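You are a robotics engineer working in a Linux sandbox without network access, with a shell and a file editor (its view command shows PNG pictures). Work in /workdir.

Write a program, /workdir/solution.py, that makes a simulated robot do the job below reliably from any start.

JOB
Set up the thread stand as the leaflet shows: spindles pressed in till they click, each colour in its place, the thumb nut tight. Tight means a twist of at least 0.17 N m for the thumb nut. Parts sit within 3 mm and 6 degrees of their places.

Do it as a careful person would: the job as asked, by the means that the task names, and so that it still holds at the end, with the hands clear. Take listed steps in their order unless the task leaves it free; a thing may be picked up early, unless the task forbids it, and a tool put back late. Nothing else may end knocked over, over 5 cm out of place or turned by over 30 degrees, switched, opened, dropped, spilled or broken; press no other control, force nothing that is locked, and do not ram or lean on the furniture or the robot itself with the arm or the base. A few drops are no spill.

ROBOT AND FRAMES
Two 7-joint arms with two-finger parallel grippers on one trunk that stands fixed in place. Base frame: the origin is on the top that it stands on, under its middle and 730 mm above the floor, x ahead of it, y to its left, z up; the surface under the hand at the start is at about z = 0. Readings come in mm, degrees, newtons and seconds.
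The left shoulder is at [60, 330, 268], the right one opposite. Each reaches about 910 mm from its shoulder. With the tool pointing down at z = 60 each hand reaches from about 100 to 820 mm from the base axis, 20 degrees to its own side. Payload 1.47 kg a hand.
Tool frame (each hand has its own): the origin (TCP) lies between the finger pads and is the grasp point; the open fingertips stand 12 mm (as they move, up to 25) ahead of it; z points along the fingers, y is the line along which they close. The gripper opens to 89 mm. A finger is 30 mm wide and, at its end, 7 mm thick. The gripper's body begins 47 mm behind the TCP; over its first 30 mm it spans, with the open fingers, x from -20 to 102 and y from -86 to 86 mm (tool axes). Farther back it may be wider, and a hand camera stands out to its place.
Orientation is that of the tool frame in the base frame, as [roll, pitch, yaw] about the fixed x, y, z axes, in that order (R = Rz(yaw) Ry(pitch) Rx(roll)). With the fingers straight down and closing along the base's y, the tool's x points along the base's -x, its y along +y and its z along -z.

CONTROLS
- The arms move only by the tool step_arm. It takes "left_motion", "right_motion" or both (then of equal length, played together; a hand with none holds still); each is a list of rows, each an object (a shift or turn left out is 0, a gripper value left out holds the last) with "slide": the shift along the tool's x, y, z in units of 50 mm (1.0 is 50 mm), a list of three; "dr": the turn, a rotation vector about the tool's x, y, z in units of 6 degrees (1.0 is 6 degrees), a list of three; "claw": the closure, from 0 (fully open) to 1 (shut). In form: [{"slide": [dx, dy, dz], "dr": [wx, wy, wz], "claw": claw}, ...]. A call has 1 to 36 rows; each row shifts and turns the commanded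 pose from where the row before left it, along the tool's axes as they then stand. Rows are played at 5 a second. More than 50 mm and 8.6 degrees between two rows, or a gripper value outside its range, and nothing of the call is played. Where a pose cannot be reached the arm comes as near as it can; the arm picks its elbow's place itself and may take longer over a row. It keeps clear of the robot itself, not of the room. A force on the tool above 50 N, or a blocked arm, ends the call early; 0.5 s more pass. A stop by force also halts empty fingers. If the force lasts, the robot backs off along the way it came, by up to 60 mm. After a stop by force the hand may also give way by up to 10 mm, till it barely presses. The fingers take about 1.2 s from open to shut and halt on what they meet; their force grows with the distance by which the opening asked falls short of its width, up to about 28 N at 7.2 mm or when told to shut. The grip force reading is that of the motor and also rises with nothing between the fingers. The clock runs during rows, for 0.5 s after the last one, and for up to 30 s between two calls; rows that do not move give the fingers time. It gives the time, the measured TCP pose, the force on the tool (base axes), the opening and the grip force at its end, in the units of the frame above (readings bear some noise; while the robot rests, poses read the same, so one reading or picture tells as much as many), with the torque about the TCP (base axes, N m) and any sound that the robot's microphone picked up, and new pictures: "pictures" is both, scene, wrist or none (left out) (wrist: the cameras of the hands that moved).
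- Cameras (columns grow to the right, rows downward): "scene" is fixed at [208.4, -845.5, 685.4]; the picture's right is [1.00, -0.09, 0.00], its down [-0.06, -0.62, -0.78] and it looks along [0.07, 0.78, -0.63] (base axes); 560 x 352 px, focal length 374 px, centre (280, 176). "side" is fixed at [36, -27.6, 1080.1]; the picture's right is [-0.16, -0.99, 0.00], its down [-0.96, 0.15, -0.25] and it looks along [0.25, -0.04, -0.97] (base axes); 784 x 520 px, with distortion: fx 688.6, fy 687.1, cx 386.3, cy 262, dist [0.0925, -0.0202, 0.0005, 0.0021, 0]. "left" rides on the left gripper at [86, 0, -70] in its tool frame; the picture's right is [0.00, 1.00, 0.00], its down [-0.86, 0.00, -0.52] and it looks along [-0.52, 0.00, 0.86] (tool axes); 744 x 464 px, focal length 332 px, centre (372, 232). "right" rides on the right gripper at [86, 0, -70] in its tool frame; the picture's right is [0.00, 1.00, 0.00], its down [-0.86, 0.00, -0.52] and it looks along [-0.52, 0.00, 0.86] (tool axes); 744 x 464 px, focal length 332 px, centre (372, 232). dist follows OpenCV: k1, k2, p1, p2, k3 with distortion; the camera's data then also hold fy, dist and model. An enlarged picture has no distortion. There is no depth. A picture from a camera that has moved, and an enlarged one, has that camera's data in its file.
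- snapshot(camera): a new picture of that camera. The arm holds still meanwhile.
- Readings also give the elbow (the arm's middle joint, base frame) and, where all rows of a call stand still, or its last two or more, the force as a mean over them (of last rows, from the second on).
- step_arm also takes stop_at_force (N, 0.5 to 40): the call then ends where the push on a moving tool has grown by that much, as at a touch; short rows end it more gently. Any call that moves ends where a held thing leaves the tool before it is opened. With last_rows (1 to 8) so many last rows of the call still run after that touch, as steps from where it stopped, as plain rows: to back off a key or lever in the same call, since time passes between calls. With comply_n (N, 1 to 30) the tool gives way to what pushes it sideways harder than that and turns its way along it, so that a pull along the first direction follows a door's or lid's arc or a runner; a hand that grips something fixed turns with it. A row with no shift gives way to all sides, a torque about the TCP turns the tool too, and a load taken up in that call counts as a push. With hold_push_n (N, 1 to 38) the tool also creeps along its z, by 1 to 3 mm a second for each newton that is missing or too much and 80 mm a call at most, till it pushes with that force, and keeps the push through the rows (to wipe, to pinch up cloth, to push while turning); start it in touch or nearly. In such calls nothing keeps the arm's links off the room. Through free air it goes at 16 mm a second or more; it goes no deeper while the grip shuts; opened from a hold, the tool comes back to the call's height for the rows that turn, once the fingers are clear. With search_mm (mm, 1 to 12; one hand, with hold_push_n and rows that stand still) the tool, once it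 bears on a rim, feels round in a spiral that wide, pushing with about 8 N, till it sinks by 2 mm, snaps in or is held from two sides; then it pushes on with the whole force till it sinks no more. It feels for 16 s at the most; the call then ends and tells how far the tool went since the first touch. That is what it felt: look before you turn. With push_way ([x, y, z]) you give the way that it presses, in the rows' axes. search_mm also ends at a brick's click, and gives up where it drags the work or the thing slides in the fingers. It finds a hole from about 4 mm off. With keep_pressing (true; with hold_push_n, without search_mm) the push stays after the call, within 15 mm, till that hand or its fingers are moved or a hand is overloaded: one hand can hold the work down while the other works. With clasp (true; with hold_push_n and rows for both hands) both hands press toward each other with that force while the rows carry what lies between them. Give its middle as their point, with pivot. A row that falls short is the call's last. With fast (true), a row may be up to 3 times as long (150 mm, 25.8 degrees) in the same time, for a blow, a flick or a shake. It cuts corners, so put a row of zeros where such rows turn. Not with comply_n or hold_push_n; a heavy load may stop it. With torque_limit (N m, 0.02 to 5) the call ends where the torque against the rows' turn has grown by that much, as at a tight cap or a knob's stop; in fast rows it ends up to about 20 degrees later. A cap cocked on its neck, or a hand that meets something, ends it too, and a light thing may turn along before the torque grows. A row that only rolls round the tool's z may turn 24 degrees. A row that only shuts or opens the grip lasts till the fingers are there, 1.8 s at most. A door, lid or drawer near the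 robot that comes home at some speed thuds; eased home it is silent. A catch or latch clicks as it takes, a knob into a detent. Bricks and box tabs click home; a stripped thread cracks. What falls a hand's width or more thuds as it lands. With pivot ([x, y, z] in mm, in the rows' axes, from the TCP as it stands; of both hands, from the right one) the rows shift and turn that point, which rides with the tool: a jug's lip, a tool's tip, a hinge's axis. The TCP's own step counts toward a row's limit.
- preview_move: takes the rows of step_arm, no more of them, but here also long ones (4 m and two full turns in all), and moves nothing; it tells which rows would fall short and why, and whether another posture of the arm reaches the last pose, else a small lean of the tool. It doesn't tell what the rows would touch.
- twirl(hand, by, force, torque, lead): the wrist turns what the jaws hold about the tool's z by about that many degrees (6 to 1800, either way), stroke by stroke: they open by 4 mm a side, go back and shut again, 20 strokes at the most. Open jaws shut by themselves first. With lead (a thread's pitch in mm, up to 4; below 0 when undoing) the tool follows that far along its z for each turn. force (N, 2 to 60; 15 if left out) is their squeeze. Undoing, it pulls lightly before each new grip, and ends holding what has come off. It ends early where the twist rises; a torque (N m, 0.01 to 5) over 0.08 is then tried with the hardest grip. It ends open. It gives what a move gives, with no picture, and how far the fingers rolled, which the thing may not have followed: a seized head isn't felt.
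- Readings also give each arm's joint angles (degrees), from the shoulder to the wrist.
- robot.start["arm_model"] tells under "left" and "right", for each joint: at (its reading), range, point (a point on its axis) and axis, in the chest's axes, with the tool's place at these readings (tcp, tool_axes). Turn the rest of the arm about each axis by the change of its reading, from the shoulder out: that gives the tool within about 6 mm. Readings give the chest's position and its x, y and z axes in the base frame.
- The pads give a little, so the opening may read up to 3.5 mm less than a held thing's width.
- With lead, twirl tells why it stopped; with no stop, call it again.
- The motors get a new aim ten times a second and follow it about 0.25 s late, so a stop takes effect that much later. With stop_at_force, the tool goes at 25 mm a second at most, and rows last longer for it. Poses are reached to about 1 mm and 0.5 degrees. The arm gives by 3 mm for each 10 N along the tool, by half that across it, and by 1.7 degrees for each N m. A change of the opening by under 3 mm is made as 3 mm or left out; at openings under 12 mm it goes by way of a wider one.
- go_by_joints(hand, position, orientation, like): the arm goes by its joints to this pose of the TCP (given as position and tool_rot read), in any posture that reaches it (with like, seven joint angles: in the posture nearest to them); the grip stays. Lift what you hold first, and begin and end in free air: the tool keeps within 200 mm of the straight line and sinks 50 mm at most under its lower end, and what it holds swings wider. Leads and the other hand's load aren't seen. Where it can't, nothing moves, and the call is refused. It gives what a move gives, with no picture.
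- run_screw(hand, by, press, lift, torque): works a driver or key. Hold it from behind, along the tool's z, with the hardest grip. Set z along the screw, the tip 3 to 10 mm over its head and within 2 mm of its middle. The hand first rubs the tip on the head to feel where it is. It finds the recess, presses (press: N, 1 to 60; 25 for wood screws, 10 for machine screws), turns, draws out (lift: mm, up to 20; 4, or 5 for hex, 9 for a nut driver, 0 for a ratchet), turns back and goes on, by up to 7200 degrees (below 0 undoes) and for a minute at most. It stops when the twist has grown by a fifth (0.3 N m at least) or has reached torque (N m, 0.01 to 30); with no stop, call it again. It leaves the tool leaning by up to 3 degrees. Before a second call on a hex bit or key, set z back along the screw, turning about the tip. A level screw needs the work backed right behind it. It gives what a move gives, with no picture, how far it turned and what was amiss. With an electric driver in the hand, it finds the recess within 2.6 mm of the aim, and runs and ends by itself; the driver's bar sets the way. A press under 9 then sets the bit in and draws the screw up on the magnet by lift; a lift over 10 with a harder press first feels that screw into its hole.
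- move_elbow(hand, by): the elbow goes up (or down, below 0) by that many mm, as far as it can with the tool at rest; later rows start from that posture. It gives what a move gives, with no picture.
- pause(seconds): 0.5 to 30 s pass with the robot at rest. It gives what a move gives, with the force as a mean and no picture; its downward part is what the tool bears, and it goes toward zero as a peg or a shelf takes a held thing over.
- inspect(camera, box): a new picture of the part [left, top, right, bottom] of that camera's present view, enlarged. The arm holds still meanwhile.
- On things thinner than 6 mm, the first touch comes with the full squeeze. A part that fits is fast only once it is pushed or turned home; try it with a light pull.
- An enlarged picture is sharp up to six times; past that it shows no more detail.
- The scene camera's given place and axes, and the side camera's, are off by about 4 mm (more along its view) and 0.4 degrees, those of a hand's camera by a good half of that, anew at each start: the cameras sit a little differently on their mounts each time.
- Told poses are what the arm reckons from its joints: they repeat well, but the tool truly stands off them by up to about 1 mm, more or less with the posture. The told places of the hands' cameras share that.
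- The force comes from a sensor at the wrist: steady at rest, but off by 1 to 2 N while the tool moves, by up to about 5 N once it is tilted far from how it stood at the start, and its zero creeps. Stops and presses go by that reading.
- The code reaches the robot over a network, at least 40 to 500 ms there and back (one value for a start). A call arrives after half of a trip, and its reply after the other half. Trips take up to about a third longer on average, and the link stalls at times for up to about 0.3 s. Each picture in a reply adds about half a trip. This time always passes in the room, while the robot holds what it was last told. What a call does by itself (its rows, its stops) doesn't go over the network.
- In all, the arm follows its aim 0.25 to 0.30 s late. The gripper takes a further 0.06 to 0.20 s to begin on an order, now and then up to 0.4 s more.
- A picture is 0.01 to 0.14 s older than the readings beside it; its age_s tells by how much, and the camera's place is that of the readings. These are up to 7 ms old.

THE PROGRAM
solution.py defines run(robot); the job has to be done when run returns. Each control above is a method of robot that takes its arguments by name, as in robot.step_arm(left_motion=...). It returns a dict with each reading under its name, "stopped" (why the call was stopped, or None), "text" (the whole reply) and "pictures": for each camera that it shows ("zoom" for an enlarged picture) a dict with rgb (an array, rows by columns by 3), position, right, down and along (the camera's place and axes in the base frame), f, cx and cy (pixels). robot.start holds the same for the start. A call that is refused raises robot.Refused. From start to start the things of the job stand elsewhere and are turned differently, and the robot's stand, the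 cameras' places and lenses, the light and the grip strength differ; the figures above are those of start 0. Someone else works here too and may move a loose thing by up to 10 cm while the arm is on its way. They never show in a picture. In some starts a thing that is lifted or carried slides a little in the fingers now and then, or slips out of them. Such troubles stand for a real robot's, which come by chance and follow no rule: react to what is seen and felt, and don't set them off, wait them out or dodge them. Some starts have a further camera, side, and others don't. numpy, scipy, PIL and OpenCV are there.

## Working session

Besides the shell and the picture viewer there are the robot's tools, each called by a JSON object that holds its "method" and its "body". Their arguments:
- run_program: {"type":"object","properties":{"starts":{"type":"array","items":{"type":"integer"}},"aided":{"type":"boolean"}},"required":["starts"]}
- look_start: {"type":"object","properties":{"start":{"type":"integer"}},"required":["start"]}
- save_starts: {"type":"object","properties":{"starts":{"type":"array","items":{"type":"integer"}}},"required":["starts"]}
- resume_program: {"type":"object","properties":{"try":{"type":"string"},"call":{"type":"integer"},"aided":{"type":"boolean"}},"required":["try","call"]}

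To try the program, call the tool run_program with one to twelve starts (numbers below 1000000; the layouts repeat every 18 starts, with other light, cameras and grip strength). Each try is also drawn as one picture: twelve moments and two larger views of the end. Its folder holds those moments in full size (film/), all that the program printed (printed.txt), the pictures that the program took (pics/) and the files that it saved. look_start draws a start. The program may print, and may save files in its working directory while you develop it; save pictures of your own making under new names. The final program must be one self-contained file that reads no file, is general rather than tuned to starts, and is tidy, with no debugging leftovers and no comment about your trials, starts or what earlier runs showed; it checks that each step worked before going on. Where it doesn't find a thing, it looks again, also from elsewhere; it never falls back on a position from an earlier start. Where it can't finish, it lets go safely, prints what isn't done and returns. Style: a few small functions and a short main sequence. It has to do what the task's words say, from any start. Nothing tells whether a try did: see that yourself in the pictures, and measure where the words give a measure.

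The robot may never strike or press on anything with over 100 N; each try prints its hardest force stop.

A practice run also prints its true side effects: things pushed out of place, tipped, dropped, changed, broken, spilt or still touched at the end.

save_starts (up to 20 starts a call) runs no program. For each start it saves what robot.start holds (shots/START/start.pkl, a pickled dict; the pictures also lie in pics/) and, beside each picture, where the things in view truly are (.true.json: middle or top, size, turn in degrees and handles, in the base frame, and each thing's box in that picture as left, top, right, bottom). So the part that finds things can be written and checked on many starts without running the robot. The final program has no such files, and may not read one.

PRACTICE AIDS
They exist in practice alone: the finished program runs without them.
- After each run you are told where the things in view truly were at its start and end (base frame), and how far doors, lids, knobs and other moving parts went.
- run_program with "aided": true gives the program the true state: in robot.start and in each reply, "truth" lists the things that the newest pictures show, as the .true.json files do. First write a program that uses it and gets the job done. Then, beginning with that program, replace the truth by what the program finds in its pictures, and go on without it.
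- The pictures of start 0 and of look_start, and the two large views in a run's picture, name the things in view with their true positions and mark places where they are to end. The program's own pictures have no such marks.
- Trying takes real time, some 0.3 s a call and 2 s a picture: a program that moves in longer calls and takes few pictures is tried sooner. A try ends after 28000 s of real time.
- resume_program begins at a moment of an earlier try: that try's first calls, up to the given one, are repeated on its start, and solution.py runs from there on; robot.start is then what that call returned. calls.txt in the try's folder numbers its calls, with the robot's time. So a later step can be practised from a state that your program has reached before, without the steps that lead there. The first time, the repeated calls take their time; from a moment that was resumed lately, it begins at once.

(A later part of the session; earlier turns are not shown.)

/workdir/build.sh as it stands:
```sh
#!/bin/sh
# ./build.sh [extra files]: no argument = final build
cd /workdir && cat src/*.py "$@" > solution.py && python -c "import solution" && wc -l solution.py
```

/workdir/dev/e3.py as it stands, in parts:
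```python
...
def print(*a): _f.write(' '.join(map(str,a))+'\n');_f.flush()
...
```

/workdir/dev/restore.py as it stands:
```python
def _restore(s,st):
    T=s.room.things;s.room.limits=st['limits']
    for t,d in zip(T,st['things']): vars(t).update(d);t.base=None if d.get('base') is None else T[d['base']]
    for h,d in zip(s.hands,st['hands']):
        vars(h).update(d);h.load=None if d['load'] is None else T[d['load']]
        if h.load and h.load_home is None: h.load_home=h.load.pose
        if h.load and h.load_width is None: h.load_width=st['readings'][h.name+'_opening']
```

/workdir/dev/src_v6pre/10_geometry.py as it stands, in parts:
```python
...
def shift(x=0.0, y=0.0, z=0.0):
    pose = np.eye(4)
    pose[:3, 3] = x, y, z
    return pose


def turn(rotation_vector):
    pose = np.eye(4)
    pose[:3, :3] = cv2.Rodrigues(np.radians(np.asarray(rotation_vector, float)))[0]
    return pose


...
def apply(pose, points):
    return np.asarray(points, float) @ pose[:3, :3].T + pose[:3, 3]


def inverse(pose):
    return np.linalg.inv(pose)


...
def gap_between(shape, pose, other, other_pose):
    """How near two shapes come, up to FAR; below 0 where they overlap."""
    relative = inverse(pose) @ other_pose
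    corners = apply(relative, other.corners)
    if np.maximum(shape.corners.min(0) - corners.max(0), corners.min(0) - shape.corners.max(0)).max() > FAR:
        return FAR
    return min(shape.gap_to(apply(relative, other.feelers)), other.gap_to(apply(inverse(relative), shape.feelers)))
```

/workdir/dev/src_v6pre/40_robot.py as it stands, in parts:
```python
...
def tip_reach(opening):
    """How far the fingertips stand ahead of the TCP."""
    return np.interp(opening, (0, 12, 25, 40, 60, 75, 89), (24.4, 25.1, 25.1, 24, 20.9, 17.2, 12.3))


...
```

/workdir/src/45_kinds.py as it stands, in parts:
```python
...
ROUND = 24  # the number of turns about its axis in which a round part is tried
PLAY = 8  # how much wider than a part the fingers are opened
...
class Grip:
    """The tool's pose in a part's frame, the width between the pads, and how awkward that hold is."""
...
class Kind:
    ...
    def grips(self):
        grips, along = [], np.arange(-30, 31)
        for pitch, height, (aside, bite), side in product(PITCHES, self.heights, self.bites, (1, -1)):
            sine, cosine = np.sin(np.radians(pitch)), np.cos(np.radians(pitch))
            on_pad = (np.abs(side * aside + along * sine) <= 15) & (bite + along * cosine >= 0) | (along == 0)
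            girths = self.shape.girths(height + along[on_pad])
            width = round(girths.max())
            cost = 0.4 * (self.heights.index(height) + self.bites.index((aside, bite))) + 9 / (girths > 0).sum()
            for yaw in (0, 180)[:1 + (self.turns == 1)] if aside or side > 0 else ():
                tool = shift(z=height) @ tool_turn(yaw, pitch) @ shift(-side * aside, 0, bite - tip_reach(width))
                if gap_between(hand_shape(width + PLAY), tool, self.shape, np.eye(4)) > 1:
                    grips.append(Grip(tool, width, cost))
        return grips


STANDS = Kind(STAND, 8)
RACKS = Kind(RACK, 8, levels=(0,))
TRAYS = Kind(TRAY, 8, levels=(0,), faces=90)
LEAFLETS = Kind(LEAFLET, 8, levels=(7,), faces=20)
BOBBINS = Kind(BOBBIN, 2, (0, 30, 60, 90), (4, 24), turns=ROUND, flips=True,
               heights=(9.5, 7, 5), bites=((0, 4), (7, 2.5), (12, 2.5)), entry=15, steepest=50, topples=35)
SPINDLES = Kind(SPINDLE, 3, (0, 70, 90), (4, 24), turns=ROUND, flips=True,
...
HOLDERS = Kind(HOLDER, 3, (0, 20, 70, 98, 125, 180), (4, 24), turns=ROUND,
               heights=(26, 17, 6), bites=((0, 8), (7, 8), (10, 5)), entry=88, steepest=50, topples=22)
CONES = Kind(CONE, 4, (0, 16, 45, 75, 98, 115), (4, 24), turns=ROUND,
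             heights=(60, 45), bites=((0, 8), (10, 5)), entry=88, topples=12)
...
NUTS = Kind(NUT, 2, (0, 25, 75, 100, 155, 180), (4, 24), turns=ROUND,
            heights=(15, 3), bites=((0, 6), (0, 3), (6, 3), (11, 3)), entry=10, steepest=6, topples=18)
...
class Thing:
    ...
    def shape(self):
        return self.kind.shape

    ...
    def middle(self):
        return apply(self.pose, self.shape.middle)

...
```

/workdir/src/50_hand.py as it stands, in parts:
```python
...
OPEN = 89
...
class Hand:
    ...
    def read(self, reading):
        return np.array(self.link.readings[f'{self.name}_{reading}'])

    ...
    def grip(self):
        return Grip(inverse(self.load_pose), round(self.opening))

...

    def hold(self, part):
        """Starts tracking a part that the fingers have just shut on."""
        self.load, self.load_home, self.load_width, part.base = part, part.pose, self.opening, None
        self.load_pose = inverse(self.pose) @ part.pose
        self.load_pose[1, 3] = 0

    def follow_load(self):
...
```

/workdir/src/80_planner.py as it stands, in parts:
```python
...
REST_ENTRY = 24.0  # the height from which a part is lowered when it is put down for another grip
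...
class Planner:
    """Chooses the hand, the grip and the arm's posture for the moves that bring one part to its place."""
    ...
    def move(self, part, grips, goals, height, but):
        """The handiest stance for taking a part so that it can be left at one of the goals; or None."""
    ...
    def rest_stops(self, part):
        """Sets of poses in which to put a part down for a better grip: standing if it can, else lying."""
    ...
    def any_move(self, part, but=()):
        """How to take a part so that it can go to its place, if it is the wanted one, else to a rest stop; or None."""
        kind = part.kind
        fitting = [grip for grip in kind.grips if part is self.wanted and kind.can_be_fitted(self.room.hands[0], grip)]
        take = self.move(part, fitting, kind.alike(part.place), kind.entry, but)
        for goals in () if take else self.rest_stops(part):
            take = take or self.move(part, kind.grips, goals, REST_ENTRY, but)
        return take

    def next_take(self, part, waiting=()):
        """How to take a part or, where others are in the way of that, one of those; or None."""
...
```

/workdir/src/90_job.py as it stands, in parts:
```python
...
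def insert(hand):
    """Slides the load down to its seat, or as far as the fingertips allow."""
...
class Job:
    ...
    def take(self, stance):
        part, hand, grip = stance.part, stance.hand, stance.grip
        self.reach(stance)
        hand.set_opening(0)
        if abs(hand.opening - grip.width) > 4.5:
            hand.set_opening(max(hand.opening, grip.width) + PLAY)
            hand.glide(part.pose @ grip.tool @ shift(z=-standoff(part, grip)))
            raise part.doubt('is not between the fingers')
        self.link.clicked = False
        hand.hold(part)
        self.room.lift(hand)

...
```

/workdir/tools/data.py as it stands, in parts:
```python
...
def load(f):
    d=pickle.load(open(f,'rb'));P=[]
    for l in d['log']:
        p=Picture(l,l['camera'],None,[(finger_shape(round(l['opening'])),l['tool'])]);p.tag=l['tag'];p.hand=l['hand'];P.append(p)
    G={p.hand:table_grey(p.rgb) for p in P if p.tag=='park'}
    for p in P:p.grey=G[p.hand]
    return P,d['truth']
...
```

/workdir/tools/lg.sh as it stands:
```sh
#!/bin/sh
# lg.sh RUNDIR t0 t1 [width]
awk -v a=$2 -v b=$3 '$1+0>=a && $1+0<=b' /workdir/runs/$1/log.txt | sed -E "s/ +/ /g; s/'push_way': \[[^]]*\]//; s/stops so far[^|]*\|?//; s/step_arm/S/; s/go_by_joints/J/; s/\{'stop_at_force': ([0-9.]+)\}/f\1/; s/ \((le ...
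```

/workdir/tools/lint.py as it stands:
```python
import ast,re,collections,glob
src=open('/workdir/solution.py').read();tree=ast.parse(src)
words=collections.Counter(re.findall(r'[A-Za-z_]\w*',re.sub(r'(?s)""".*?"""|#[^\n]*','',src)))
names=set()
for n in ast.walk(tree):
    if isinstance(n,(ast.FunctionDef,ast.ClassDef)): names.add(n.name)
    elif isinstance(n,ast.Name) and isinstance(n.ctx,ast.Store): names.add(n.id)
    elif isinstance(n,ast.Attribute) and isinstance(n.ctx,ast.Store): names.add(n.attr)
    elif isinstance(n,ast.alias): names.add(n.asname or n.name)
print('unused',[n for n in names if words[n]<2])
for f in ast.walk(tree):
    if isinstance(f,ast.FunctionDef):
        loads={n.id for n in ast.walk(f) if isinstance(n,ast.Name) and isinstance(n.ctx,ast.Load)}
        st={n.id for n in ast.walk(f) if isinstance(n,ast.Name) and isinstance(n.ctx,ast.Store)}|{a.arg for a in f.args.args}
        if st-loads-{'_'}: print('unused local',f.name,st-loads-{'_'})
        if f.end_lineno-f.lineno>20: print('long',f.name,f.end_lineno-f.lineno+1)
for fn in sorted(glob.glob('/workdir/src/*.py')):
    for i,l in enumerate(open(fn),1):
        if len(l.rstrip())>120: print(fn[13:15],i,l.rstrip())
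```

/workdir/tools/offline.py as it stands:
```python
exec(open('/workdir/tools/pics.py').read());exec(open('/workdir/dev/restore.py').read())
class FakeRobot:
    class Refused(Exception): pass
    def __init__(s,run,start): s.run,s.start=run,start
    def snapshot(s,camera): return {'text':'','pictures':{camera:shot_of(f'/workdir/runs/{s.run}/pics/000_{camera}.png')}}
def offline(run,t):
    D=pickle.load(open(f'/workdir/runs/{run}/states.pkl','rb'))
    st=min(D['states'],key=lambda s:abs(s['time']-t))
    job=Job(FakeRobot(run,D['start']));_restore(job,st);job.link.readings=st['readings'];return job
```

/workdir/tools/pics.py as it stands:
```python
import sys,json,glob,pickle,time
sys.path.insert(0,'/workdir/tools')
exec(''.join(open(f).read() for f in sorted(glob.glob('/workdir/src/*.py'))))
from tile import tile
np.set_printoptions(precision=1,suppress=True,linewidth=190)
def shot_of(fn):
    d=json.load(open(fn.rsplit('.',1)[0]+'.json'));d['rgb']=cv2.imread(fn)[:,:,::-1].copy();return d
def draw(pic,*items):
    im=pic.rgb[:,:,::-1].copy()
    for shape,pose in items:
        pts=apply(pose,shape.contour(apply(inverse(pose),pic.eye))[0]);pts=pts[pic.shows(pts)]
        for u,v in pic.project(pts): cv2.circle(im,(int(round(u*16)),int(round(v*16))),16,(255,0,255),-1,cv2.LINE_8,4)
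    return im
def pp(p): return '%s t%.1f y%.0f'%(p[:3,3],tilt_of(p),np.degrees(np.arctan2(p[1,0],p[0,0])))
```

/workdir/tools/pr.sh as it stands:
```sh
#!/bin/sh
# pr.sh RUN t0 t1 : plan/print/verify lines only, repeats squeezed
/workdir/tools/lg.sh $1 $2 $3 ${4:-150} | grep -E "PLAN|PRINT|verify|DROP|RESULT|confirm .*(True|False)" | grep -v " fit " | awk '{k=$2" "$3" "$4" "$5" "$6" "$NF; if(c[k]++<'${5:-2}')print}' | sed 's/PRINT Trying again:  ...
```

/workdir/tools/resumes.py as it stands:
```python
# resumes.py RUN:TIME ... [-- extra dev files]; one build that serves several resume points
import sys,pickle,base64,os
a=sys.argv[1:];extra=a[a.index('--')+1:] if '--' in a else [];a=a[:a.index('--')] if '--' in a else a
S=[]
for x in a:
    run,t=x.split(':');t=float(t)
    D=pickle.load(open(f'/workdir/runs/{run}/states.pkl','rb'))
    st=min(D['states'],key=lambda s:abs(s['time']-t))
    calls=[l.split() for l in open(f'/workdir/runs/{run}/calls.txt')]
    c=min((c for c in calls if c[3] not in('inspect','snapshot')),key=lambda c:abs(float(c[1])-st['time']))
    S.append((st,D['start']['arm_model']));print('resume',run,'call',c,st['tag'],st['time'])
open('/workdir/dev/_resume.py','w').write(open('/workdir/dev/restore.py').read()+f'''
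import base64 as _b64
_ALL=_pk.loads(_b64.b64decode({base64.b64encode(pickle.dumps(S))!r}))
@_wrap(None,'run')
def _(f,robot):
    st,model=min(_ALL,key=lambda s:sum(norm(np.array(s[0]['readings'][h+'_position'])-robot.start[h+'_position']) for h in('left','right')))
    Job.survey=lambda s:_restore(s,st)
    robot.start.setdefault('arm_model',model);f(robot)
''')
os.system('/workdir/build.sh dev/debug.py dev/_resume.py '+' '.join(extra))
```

```bash
cd /workdir; for r in 032_start0 033_start19 034_start57; do echo == $r; tools/lg.sh $r 0 9999 170 | grep -E "search|verify|PLAN|PRINT|END" | cut -c1-170 | head -60; done
```

```text
== 032_start0
 426.4 search left spindle [ 249.9 -104.9 8. ] 8.6s 0.66 [ 203.2 -225.1 28. ] t90.0 y83
 455.4 fit 19 verify SPINDLE ag 0.15 [ 219.4 -273.7 6.4] t72.0 y115 moved [ 1.5 -8.1 3.5] turned [ 1.7 0. -1. ] 0.8s
 455.4 fit 20 verify SPINDLE ag 0.12 [ 231.1 -254.9 24.9] t79.8 y110 moved [13.5 -1.1 7.5] turned [ 2.1 8.5 -5.2] 0.8s
 455.4 fit 21 verify SPINDLE ag 0.13 [ 213.1 -276. -0.8] t77.6 y111 moved [ 0.8 -5.2 -0.4] turned [ 3. 6.6 -4.9] 0.7s
 455.4 verify left spindle False ERR [-0.1 0.1 20.3] tilt 0
 472.5 fit 22 verify SPINDLE ag 0.10 [ 186.6 -177. 45.3] t96.2 y139 moved [3.9 4.1 0.7] turned [-2. 1.5 1. ] 0.8s
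 472.5 fit 23 verify SPINDLE ag 0.11 [ 191.6 -181.7 50. ] t93.1 y143 moved [-1.1 3.5 -1. ] turned [1.6 1. 4.8] 0.7s
 472.5 fit 24 verify SPINDLE ag 0.09 [ 186.1 -178.1 18.7] t82.0 y140 moved [10.2 1.5 -4.2] turned [ 8.7 -7.9 1.8] 0.7s
 472.5 verify left spindle False ERR [-0.1 0.1 20.3] tilt 0
 478.5 search left spindle [ 249.9 -104.9 8. ] 9.2s 0.65 [ 295.1 -246.6 7.4] t70.0 y-106
 499.6 search left spindle [ 249.9 -104.9 8. ] 8.6s 0.63 [359.8 52.3 28. ] t90.0 y-89
 527.3 fit 49 verify SPINDLE ag 0.14 [136.7 -44.6 18.5] t78.1 y62 moved [-1. 0.5 4.2] turned [ -5.9 -11.3 0. ] 0.8s
 527.3 fit 50 verify SPINDLE ag 0.13 [143.2 -48.1 31.4] t89.7 y62 moved [-0.9 0.6 -1.5] turned [-0.6 -0.9 0. ] 0.7s
 527.3 fit 51 verify SPINDLE ag 0.11 [129. -40.4 18. ] t91.4 y62 moved [-0.5 0.1 0.7] turned [ 0.3 0.5 -0. ] 0.7s
 527.3 verify left spindle False ERR [-0.1 0.1 20.3] tilt 0
 544.1 fit 52 verify SPINDLE ag 0.17 [ 328.6 -250.9 2.9] t76.6 y-86 moved [-3.4 -1.3 -5.9] turned [ 4.6 -6.3 2.6] 0.8s
 544.1 fit 53 verify SPINDLE ag 0.18 [ 331.5 -251.6 14.6] t78.8 y-89 moved [ 0.1 -7.4 -3.6] turned [-1.9 -8.8 -0.2] 0.7s
 544.1 fit 54 verify SPINDLE ag 0.13 [ 331.1 -262.2 -3.2] t70.7 y-88 moved [-0.7 -0.9 0.3] turned [ 1.2 -0.6 0.9] 0.6s
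 544.1 verify left spindle False ERR [-0.1 0.1 20.3] tilt 0
 549.6 search left spindle [290. -45. 8.] 9.5s 0.59 [202.8 -51.7 7.4] t70.0 y106
 580.0 fit 67 verify SPINDLE ag 0.30 [386.1 -20.5 22.1] t69.4 y-89 moved [-0.4 -0.9 -0.9] turned [-0.2 0.5 -0.5] 0.8s
 580.0 fit 68 verify SPINDLE ag 0.27 [388.5 -16. 32.6] t69.8 y-90 moved [-0.2 -1.2 -1.6] turned [ 2.3 0.1 -1.3] 0.7s
 580.0 fit 69 verify SPINDLE ag 0.31 [389. -24.7 8.3] t72.9 y-88 moved [ 3.7 -2.2 -6.7] turned [ 1.9 -3. 0.7] 0.7s
 580.0 verify left spindle False ERR [-0.1 0.1 20.3] tilt 0
 597.3 fit 70 verify SPINDLE ag 0.26 [232.4 -44.2 23.2] t74.2 y105 moved [-0.1 -0.7 -0. ] turned [-2.4 -0.8 -0.7] 0.8s
 597.3 fit 71 verify SPINDLE ag 0.29 [228.5 -37.6 37.5] t90.1 y99 moved [-7.1 -3.4 -8.7] turned [-0.3 16. -5.7] 0.8s
 597.3 fit 72 verify SPINDLE ag 0.26 [226.4 -48.7 13.1] t73.9 y106 moved [-0.2 -0.8 -0.5] turned [ 0.2 -0.5 -0. ] 0.7s
 597.3 verify left spindle False ERR [-0.1 0.1 20.3] tilt 0
 613.8 fit 73 verify SPINDLE ag 0.36 [215.8 -52.5 12.2] t88.9 y99 moved [0.5 0.3 4.8] turned [ 0.9 4.3 -1.5] 0.7s
 613.8 fit 74 verify SPINDLE ag 0.30 [212.8 -46.7 18.3] t93.8 y96 moved [-6.1 -1.4 -3.7] turned [-1. 8.9 -4.6] 0.7s
 613.8 fit 75 verify SPINDLE ag 0.28 [213.2 -58.4 -7.2] t84.4 y101 moved [ 1.2 1. -0.4] turned [ 0.9 -0.3 0.4] 0.6s
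 613.8 verify left spindle False ERR [-0.1 0.1 20.3] tilt 0
 619.5 search left spindle [ 290. -210. 8.] 8.3s 0.58 [142.2 -82.5 27.4] t70.0 y77
 649.1 fit 88 verify SPINDLE ag 0.31 [ 318.8 -259.6 3.6] t87.0 y-85 moved [-1.5 -1.2 -2.3] turned [ 3.4 2.6 -0.9] 0.7s
 649.1 fit 89 verify SPINDLE ag 0.23 [ 325.3 -252.4 5.4] t86.9 y-84 moved [-0.8 1.5 -9.9] turned [-3.6 1.9 -0.9] 0.7s
 649.1 fit 90 verify SPINDLE ag 0.15 [ 316.8 -262. -2.1] t87.3 y-84 moved [2.2 0.9 1.1] turned [ 0.2 2. -0.6] 0.5s
 649.1 verify left spindle False ERR [-0.1 0.1 20.3] tilt 0
 665.9 fit 91 verify SPINDLE ag 0.06 [173.9 -97.2 -6.7] t0.4 y-177 moved [ 0.2 2.3 -10.6] turned [ 0.2 -0.3 -0.5] 0.8s
 665.9 fit 92 verify SPINDLE ag 0.10 [186.7 -95.8 8.5] t0.6 y-175 moved [ 4.2 8.3 -2.6] turned [-0.2 -0.6 2.3] 0.7s
 665.9 fit 93 verify SPINDLE ag 0.06 [172.6 -92.4 -5.9] t0.4 y-176 moved [ 7.9 2.9 -2.4] turned [0.2 0.3 0.6] 0.7s
 665.9 verify left spindle False ERR [-0.1 0.1 20.3] tilt 0
 670.9 search left spindle [130. -45. 8.] 6.6s 0.60 [ 304.3 -235.3 7.4] t70.0 y-157
 698.4 fit 106 verify SPINDLE ag 0.18 [ 276.5 -211.5 29.2] t89.1 y-160 moved [-5.3 1.4 -2. ] turned [-6.4 -2.4 -1.1] 0.7s
 698.4 fit 107 verify SPINDLE ag 0.14 [ 278.9 -202.7 33.2] t81.9 y-159 moved [-0.3 0.6 0.8] turned [ 0.4 0.1 -0.1] 0.7s
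 698.4 fit 108 verify SPINDLE ag 0.11 [ 295.4 -223.7 8.6] t70.0 y-160 moved [12.6 -4.4 1.2] turned [10.7 6.6 -2. ] 0.7s
 698.4 verify left spindle False ERR [-0.1 0.1 20.3] tilt 0
 703.6 search left spindle [ 130. -210. 8.] 6.7s 0.63 [ 313.9 -244.5 8. ] t90.0 y-78
 719.6 search left spindle [450. -45. 8.] 7.2s 0.57 [ 448.7 -124.8 7.4] t70.0 y-174
 735.5 search left spindle [ 450. -210. 8.] 5.4s 0.70 [437. -43.5 7.4] t70.0 y9
 762.1 fit 145 verify SPINDLE ag 0.33 [ 275.4 -169.5 20. ] t90.1 y99 moved [-0.7 -1.4 -0.5] turned [-1.3 -0.5 -0.1] 0.8s
 762.1 fit 146 verify SPINDLE ag 0.24 [ 281.7 -167.6 23.9] t92.0 y98 moved [-0.2 1.6 -8.6] turned [ 0.3 1.6 -0.6] 0.7s
 762.1 fit 147 verify SPINDLE ag 0.29 [ 269.2 -165.5 9.6] t89.9 y99 moved [-1.2 1. -0.3] turned [ 0.1 -0.5 -0.2] 0.6s
 762.1 verify left spindle False ERR [-0.1 0.1 20.3] tilt 0
 779.3 fit 148 verify SPINDLE ag 0.30 [ 320.1 -157.6 9.5] t72.5 y101 moved [ 4.7 11.6 -10.7] turned [-7.9 0. 6.5] 0.8s
 779.3 fit 149 verify SPINDLE ag 0.24 [ 325.2 -154.1 21.4] t72.2 y101 moved [ 5.6 11.6 -9.1] turned [-9.4 -0.6 6.2] 0.7s
 779.3 fit 150 verify SPINDLE ag 0.19 [ 320. -164.3 12.4] t75.7 y101 moved [9.7 7.4 0.3] turned [-6. 3.6 6. ] 0.7s
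 779.3 verify left spindle False ERR [-0.1 0.1 20.3] tilt 0
 796.6 fit 151 verify SPINDLE ag 0.31 [426.5 -33.4 6.1] t81.6 y13 moved [-4.3 2.5 -4. ] turned [7.1 3.6 2.1] 0.8s
 796.6 fit 152 verify SPINDLE ag 0.25 [431.9 -33.2 10.7] t73.5 y15 moved [ 0.3 4.6 -4.3] turned [-1.1 3. 3.8] 0.7s
 796.6 fit 153 verify SPINDLE ag 0.24 [425.8 -37. -2.3] t80.1 y11 moved [-4.4 -1.2 0.8] turned [5.7 3.2 0.3] 0.7s
== 033_start19
 395.2 search left spindle [316.2 75.6 8. ] 6.1s 0.83 [319.2 72.6 4. ] t0.0 y-180
 419.7 fit 19 verify SPINDLE ag 0.82 [316.6 76. 0.4] t0.1 y160 moved [-0.3 0.2 -0.8] turned [-0.1 -0.1 -7. ] 0.8s
 419.7 fit 20 verify SPINDLE ag 0.80 [316.6 76. 0.5] t0.1 y169 moved [ -5.3 5.2 -10.4] turned [-0.1 -0.1 1.2] 0.8s
 419.7 fit 21 verify SPINDLE ag 0.83 [316.6 76. 0.3] t0.1 y-178 moved [ 4.7 -4.8 8.9] turned [-0.1 -0.1 14.7] 0.8s
 419.7 verify left spindle True [316.6 76. 0.3] t0.1 y-178 err [-0.4 0.1 0.3] tilt 0
 419.7 PLAN left spindle place [316.6 76. 0.3] t0.1 y-178 0.1s left pitch 0 [ 0. -0. 96.9] w 8 costs 0.31 0.01 [ 45. -15. 0. 146. 0. 49. 2.]
 460.3 PRINT Giving up: test over. Not fitted: middle spindle, right spindle, left cone holder, middle cone holder, right cone holder, red cone, yellow cone, blue cone, m
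 462.7 END cpu 18.45
== 034_start57
1872.8 search mast [391.5 116.7 8. ] 13.7s 0.48 [412.1 43.4 74. ] t110.0 y-96
1906.0 fit 19 verify MAST ag 0.19 [418.4 47.1 56.1] t97.2 y-92 moved [-5.4 -9.8 -3.7] turned [ 5.7 14.6 2.7] 0.7s
1906.0 fit 20 verify MAST ag 0.16 [426.6 45.7 63.2] t96.4 y-93 moved [-5.1 -9.9 -4.5] turned [ 2.9 15.6 2.1] 0.6s
1906.0 fit 21 verify MAST ag 0.22 [410.3 39.2 80.7] t114.0 y-93 moved [ 3.6 -7. 2. ] turned [13.3 -3.8 -0.7] 0.6s
1906.0 verify mast False ERR [ 0.5 0.7 61.5] tilt 0
1913.8 search mast [391.5 116.7 8. ] 18.4s 0.60 [503.9 28.9 94. ] t110.0 y-8
1957.6 fit 34 verify MAST ag 0.10 [382.9 84.2 78.4] t112.5 y-41 moved [0.3 0.4 0.6] turned [-0. -0.1 -0. ] 0.7s
1957.6 fit 35 verify MAST ag 0.09 [395.5 96.1 44.7] t90.0 y-35 moved [ 8.4 -7.3 -0.6] turned [-20.9 9.7 4.2] 0.6s
1957.6 fit 36 verify MAST ag 0.18 [380.7 81.6 44.7] t96.9 y-41 moved [ 0.4 0.9 -1.8] turned [-11.9 10. -0. ] 0.6s
1957.6 verify mast False ERR [ 0.5 0.7 61.5] tilt 0
1974.0 fit 37 verify MAST ag 0.06 [380.3 109.1 63.5] t107.1 y-45 moved [-0.3 1.2 0.3] turned [-0.6 1.7 0.4] 0.8s
1974.0 fit 38 verify MAST ag 0.07 [381. 102.8 36.1] t86.1 y-41 moved [-2.2 -6.6 -1.2] turned [-19.4 12.3 3. ] 0.7s
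1974.0 fit 39 verify MAST ag 0.04 [375.3 113.5 57.8] t110.4 y-45 moved [ 0.8 0.7 -0.9] turned [ 0.1 -2.1 0.3] 0.7s
1974.0 verify mast False ERR [ 0.5 0.7 61.5] tilt 0
1979.2 search mast [391.5 116.7 8. ] 16.6s 0.62 [433. -43.2 74. ] t110.0 y161
2017.6 fit 52 verify MAST ag 0.19 [390.1 110.3 39.6] t89.0 y160 moved [-0.3 0.4 4.4] turned [19.8 -7.1 0.7] 0.7s
2017.6 fit 53 verify MAST ag 0.20 [387.2 103.8 76.9] t111.8 y159 moved [-0.9 -3.4 -2.8] turned [-1.2 1.8 -0.2] 0.6s
2017.6 fit 54 verify MAST ag 0.23 [393.8 121.8 31. ] t88.3 y159 moved [0.6 1.9 3. ] turned [20.3 -7.9 0.1] 0.6s
2017.6 verify mast False ERR [ 0.5 0.7 61.5] tilt 0
2033.8 fit 55 verify MAST ag 0.04 [443.4 157.7 23.8] t76.8 y169 moved [ 6.9 -8.1 -1.2] turned [-10.9 -15.9 9. ] 0.7s
2033.8 fit 56 verify MAST ag 0.12 [444.5 156.6 25. ] t76.6 y170 moved [ 7.1 -5.3 -9.6] turned [-7.6 -2.6 10.7] 0.6s
2033.8 fit 57 verify MAST ag 0.13 [441.3 176.9 -2. ] t66.3 y171 moved [5.4 1.2 0.2] turned [ 1.3 -10.7 12.7] 0.6s
2033.8 verify mast False ERR [ 0.5 0.7 61.5] tilt 0
2050.2 fit 58 verify MAST ag 0.05 [418.7 138.1 51. ] t89.8 y164 moved [ 9. -1.2 3.6] turned [-18.4 7.8 5. ] 0.7s
2050.2 fit 59 verify MAST ag 0.05 [415.5 139.9 59. ] t89.9 y163 moved [ 1.8 -0.1 1.2] turned [-18.3 8.5 3.7] 0.6s
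2050.2 fit 60 verify MAST ag 0.07 [411.1 136.6 38.3] t90.3 y164 moved [ 9.4 -3.1 0.2] turned [-19.7 5.3 3.6] 0.6s
2050.2 verify mast False ERR [ 0.5 0.7 61.5] tilt 0
2055.5 search mast [450. 120. 8.] 13.4s 0.55 [424.8 102.6 74. ] t110.0 y-111
2088.6 fit 73 verify MAST ag 0.20 [357.6 127.4 -6.1] t0.8 y160 moved [ 2.8 -0.9 -10.1] turned [-0.3 -0.7 0.3] 0.7s
2088.6 fit 74 verify MAST ag 0.12 [363.3 126.2 22.6] t0.4 y170 moved [ 0.6 1. 10.9] turned [-0.2 -0.3 10. ] 0.7s
2088.6 fit 75 verify MAST ag 0.16 [349. 131.9 -9.8] t0.2 y175 moved [ 4.3 -0.3 -6.1] turned [ 0.1 0.1 14.9] 0.6s
2088.6 verify mast False ERR [ 0.5 0.7 61.5] tilt 0
2105.9 fit 76 verify MAST ag 0.08 [445.4 101.2 36.5] t86.0 y-111 moved [ 0.6 6.2 -2.5] turned [17.4 20.3 0.8] 0.7s
2105.9 fit 77 verify MAST ag 0.05 [441.1 72.2 68.3] t94.3 y-119 moved [-3.4 -4.4 5.8] turned [ 8.5 14.7 -9.2] 0.7s
2105.9 fit 78 verify MAST ag 0.05 [445.8 103. 34. ] t87.0 y-106 moved [ 4.7 -4.1 2.6] turned [10.4 22. 4.6] 0.6s
2105.9 verify mast False ERR [ 0.5 0.7 61.5] tilt 0
2111.0 search mast [290. 120. 8.] 26.0s 0.74 [272.5 -29.6 74. ] t110.0 y-103
2161.3 fit 91 verify MAST ag 0.13 [375.9 156.8 21.1] t92.3 y-155 moved [-0.1 0.1 2.1] turned [0.3 0.1 0. ] 0.7s
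2161.3 fit 92 verify MAST ag 0.15 [382.8 141.6 32.4] t95.3 y-155 moved [ 2.2 -5.4 3.6] turned [-2.5 -1.1 0. ] 0.6s
2161.3 fit 93 verify MAST ag 0.10 [371.3 166.8 15.4] t92.6 y-155 moved [0.2 0. 0.2] turned [ 0. -0. 0.] 0.6s
2161.3 verify mast False ERR [ 0.5 0.7 61.5] tilt 0
2167.4 search mast [450. -45. 8.] 12.0s 0.58 [442.1 -90.8 10. ] t90.0 y-54
2191.1 search mast [450. 285. 8.] 12.5s 0.50 [483. 273.9 74. ] t110.0 y-92
2212.0 search mast [290. -45. 8.] 14.5s 0.62 [455.5 -48.2 74. ] t110.0 y169
2246.2 fit 130 verify MAST ag 0.18 [383.3 52.3 67.4] t106.6 y175 moved [ 0. -0. -0.6] turned [-0.1 0. -0. ] 0.7s
2246.2 fit 131 verify MAST ag 0.19 [382.4 42.8 75.1] t106.5 y175 moved [-0.1 0.4 0.5] turned [ 0. -0. 0.] 0.6s
2246.2 fit 132 verify MAST ag 0.21 [384.3 62.5 61.6] t107.6 y175 moved [ 0.2 -0.3 -1.3] turned [-1.1 0.1 -0. ] 0.6s
2246.2 verify mast False ERR [ 0.5 0.7 61.5] tilt 0
2261.3 fit 133 verify MAST ag 0.28 [438.6 -91.9 28.5] t87.3 y-52 moved [ 7.5 -4.6 0.6] turned [-12.8 -0.3 -0.2] 0.8s
2261.3 fit 134 verify MAST ag 0.33 [442.8 -87.2 35.5] t90.0 y-52 moved [ 6.5 -6.7 -5.8] turned [-10.8 -2.3 -0. ] 0.7s
2261.3 fit 135 verify MAST ag 0.29 [ 431.2 -100. 17.5] t90.0 y-52 moved [ 6.1 -7.4 -6.6] turned [-10.4 -2.1 0.1] 0.7s
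2261.3 verify mast False ERR [ 0.5 0.7 61.5] tilt 0
2278.2 fit 136 verify MAST ag 0.25 [398. 55.4 25.2] t91.8 y-93 moved [-2.4 2. 5.5] turned [3. 0.4 1.5] 0.8s
2278.2 fit 137 verify MAST ag 0.34 [404.6 46.2 21.6] t90.2 y-93 moved [ 0.7 0.7 -2.4] turned [4.4 1.9 2.1] 0.7s
2278.2 fit 138 verify MAST ag 0.27 [397.1 65.9 7.4] t90.8 y-93 moved [ 0.2 2.3 -3.4] turned [2.5 1.4 2.1] 0.7s
2278.2 verify mast False ERR [ 0.5 0.7 61.5] tilt 0
2286.7 search mast [290. 285. 8.] 8.6s 0.47 [346.4 449.8 74. ] t110.0 y-115
2313.7 fit 151 verify MAST ag 0.24 [292.9 276.7 76.4] t112.1 y87 moved [-4.1 0.1 3.1] turned [ 1.1 2. -0.1] 0.6s
2313.7 fit 152 verify MAST ag 0.31 [297.3 275.9 97.3] t121.7 y87 moved [-9.7 0.8 -2.4] turned [ 0.6 11.7 0.5] 0.5s
2313.7 fit 153 verify MAST ag 0.31 [295.8 276.7 73.1] t122.4 y88 moved [-6.7 0.2 -4.3] turned [ 0.5 12.4 0.8] 0.5s
```

```bash
cd /workdir && cat > /tmp/t1.py <<'E'
exec(open('/workdir/tools/offline.py').read())
import sys
def ends(kind):
    length=round(2*kind.shape.middle[2]);out=[]
    for side,(aside,bite) in product((90,-90),((0,6),(8,6),(-8,6))):
        tool=shift(*kind.shape.middle)@turn(side*X)@shift(aside,0,bite-tip_reach(length))
        out.append(Grip(tool,length,3+abs(aside)/20))
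    return out
cases=[('76',2531,'red cone'),('96',2454,'red cone'),('97',2417,'blue cone'),('95',2514,'right cone holder'),('96',1830,'middle cone holder'),('96',2200,'right cone holder'),('98',1125,'left cone holder'),('96',3602,'thumb nut'),('97',3139,'thumb nut')]
r,t,name=cases[int(sys.argv[1])]
job=offline('031_start'+r,t+15)
part=next(p for p in job.parts if p.name==name)
for k in (HOLDERS,CONES,NUTS,BOBBINS): k.grips.extend(ends(k))
for th in job.room.things: th.hint=None
pl=Planner(job.room,part)
t0=time.time();s=pl.next_take(part)
rel=inverse(job.stand.pose)@part.pose
print(r,name,pp(part.pose),'in stand',apply(rel,part.shape.middle),rel[:3,2].round(2).tolist(),'gaps',[(th.name,round(g,1)) for th in job.room.things if th is not part and th.pose is not None for g in [gap_between(part.shape,part.pose,th.shape,th.pose)] if g<25],'->',(s.part.name,s.hand.name,s.grip.width,round(s.cost,1)) if s else None,'%.0fs'%(time.time()-t0))
E
ls runs/031_start76/pics runs/032_start0/pics 2>/dev/null | head; ls runs/031_start76 | grep -v "^f[0-9]"; nproc
```

```text
runs/032_start0/pics:
260_left.json
260_left.png
261_right.json
261_right.png
265_zoom.json
265_zoom.png
269_zoom.json
269_zoom.png
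273_zoom.json
calls.txt
film.png
log.txt
printed.txt
solution.py
states.pkl
2
```

```bash
cd /workdir && sed -i "s#shot_of(f'/workdir/runs/{s.run}/pics/000_{camera}.png')#shot_of(f'/workdir/start0/pics/000_{camera}.png')#" tools/offline.py && df -h /workdir | tail -1 && (for i in 0 1 2 3 4 5 6 7 8; do echo $i; done | OMP_NUM_THREADS=1 xargs -P2 -I{} timeout 250 python /tmp/t1.py {})
```

```text
/dev/vda        252G  2.9G   79G   4% /
76 red cone [407.2 105.2  25.5] t98.1 y6 in stand [-134.3  173.2   19.7] [0.84, 0.53, -0.14] gaps [('leaflet', np.float64(0.6))] -> None 4s
96 red cone [ 406.7 -119.    44.1] t96.8 y-171 in stand [-32.9  53.   39.3] [-0.04, -0.99, -0.12] gaps [('stand', np.float64(0.9)), ('middle spindle', np.float64(13.7)), ('left cone holder', np.float64(17.8))] -> None 12s
97 blue cone [ 216.4 -236.4   24.9] t97.5 y85 in stand [-122.4   89.    20. ] [-0.75, -0.65, -0.13] gaps [('stand', np.float64(10.2)), ('tray', np.float64(-0.4))] -> None 8s
95 right cone holder [309.   49.9  17. ] t98.8 y95 in stand [ 6.4 82.9 14.4] [0.96, 0.21, -0.16] gaps [('stand', np.float64(0.9))] -> None 6s
96 middle cone holder [278.3  31.7  16.9] t98.5 y-90 in stand [ 82.8 -83.7  14.3] [0.97, -0.19, -0.15] gaps [('stand', np.float64(2.0))] -> None 11s
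96 right cone holder [278.3  31.5  16.9] t98.5 y-89 in stand [ 82.7 -83.6  14.3] [0.97, -0.19, -0.15] gaps [('stand', np.float64(1.8)), ('blue bobbin', np.float64(25.0))] -> None 11s
98 left cone holder [308.5 324.6  24.9] t98.4 y47 in stand [ 23.2 288.6  21.7] [0.68, -0.72, -0.14] gaps [('rack', np.float64(0.0))] -> None 10s
96 thumb nut [396.3 -31.2  41.3] t179.0 y-180 in stand [-37.7   2.7  31. ] [-0.0, -0.02, -1.0] gaps [('stand', np.float64(1.6)), ('red bobbin', np.float64(19.0)), ('middle spindle', np.float64(10.5)), ('left cone holder', np.float64(9.1)), ('yellow cone', np.float64(3.2)), ('mast', np.float64(19.8))] -> None 6s
97 thumb nut [ 414.6 -132.4    7.4] t69.6 y166 in stand [-150.5 -108.1   10.8] [0.49, -0.8, 0.35] gaps [('leaflet', np.float64(4.9))] -> None 2s
```

```bash
cd /workdir && sed -i 's/@turn(side\*X)@shift(aside/@turn(90*Z)@turn(side*X)@shift(aside/' /tmp/t1.py && (for i in 0 1 2 3 4 6 7 8; do echo $i; done | OMP_NUM_THREADS=1 xargs -P2 -I{} timeout 250 python /tmp/t1.py {}) | sed 's/np.float64//g'
```

```text
76 red cone [407.2 105.2  25.5] t98.1 y6 in stand [-134.3  173.2   19.7] [0.84, 0.53, -0.14] gaps [('leaflet', (0.6))] -> ('red cone', 'left', 78, (1.0)) 2s
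97 blue cone [ 216.4 -236.4   24.9] t97.5 y85 in stand [-122.4   89.    20. ] [-0.75, -0.65, -0.13] gaps [('stand', (10.2)), ('tray', (-0.4))] -> ('blue cone', 'right', 78, (1.0)) 3s
95 right cone holder [309.   49.9  17. ] t98.8 y95 in stand [ 6.4 82.9 14.4] [0.96, 0.21, -0.16] gaps [('stand', (0.9))] -> ('right cone holder', 'left', 34, (0.4)) 2s
96 red cone [ 406.7 -119.    44.1] t96.8 y-171 in stand [-32.9  53.   39.3] [-0.04, -0.99, -0.12] gaps [('stand', (0.9)), ('middle spindle', (13.7)), ('left cone holder', (17.8))] -> None 11s
96 middle cone holder [278.3  31.7  16.9] t98.5 y-90 in stand [ 82.8 -83.7  14.3] [0.97, -0.19, -0.15] gaps [('stand', (2.0))] -> ('middle cone holder', 'left', 34, (0.4)) 4s
98 left cone holder [308.5 324.6  24.9] t98.4 y47 in stand [ 23.2 288.6  21.7] [0.68, -0.72, -0.14] gaps [('rack', (0.0))] -> ('left cone holder', 'left', 34, (1.7)) 4s
97 thumb nut [ 414.6 -132.4    7.4] t69.6 y166 in stand [-150.5 -108.1   10.8] [0.49, -0.8, 0.35] gaps [('leaflet', (4.9))] -> None 2s
96 thumb nut [396.3 -31.2  41.3] t179.0 y-180 in stand [-37.7   2.7  31. ] [-0.0, -0.02, -1.0] gaps [('stand', (1.6)), ('red bobbin', (19.0)), ('middle spindle', (10.5)), ('left cone holder', (9.1)), ('yellow cone', (3.2)), ('mast', (19.8))] -> None 6s
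```

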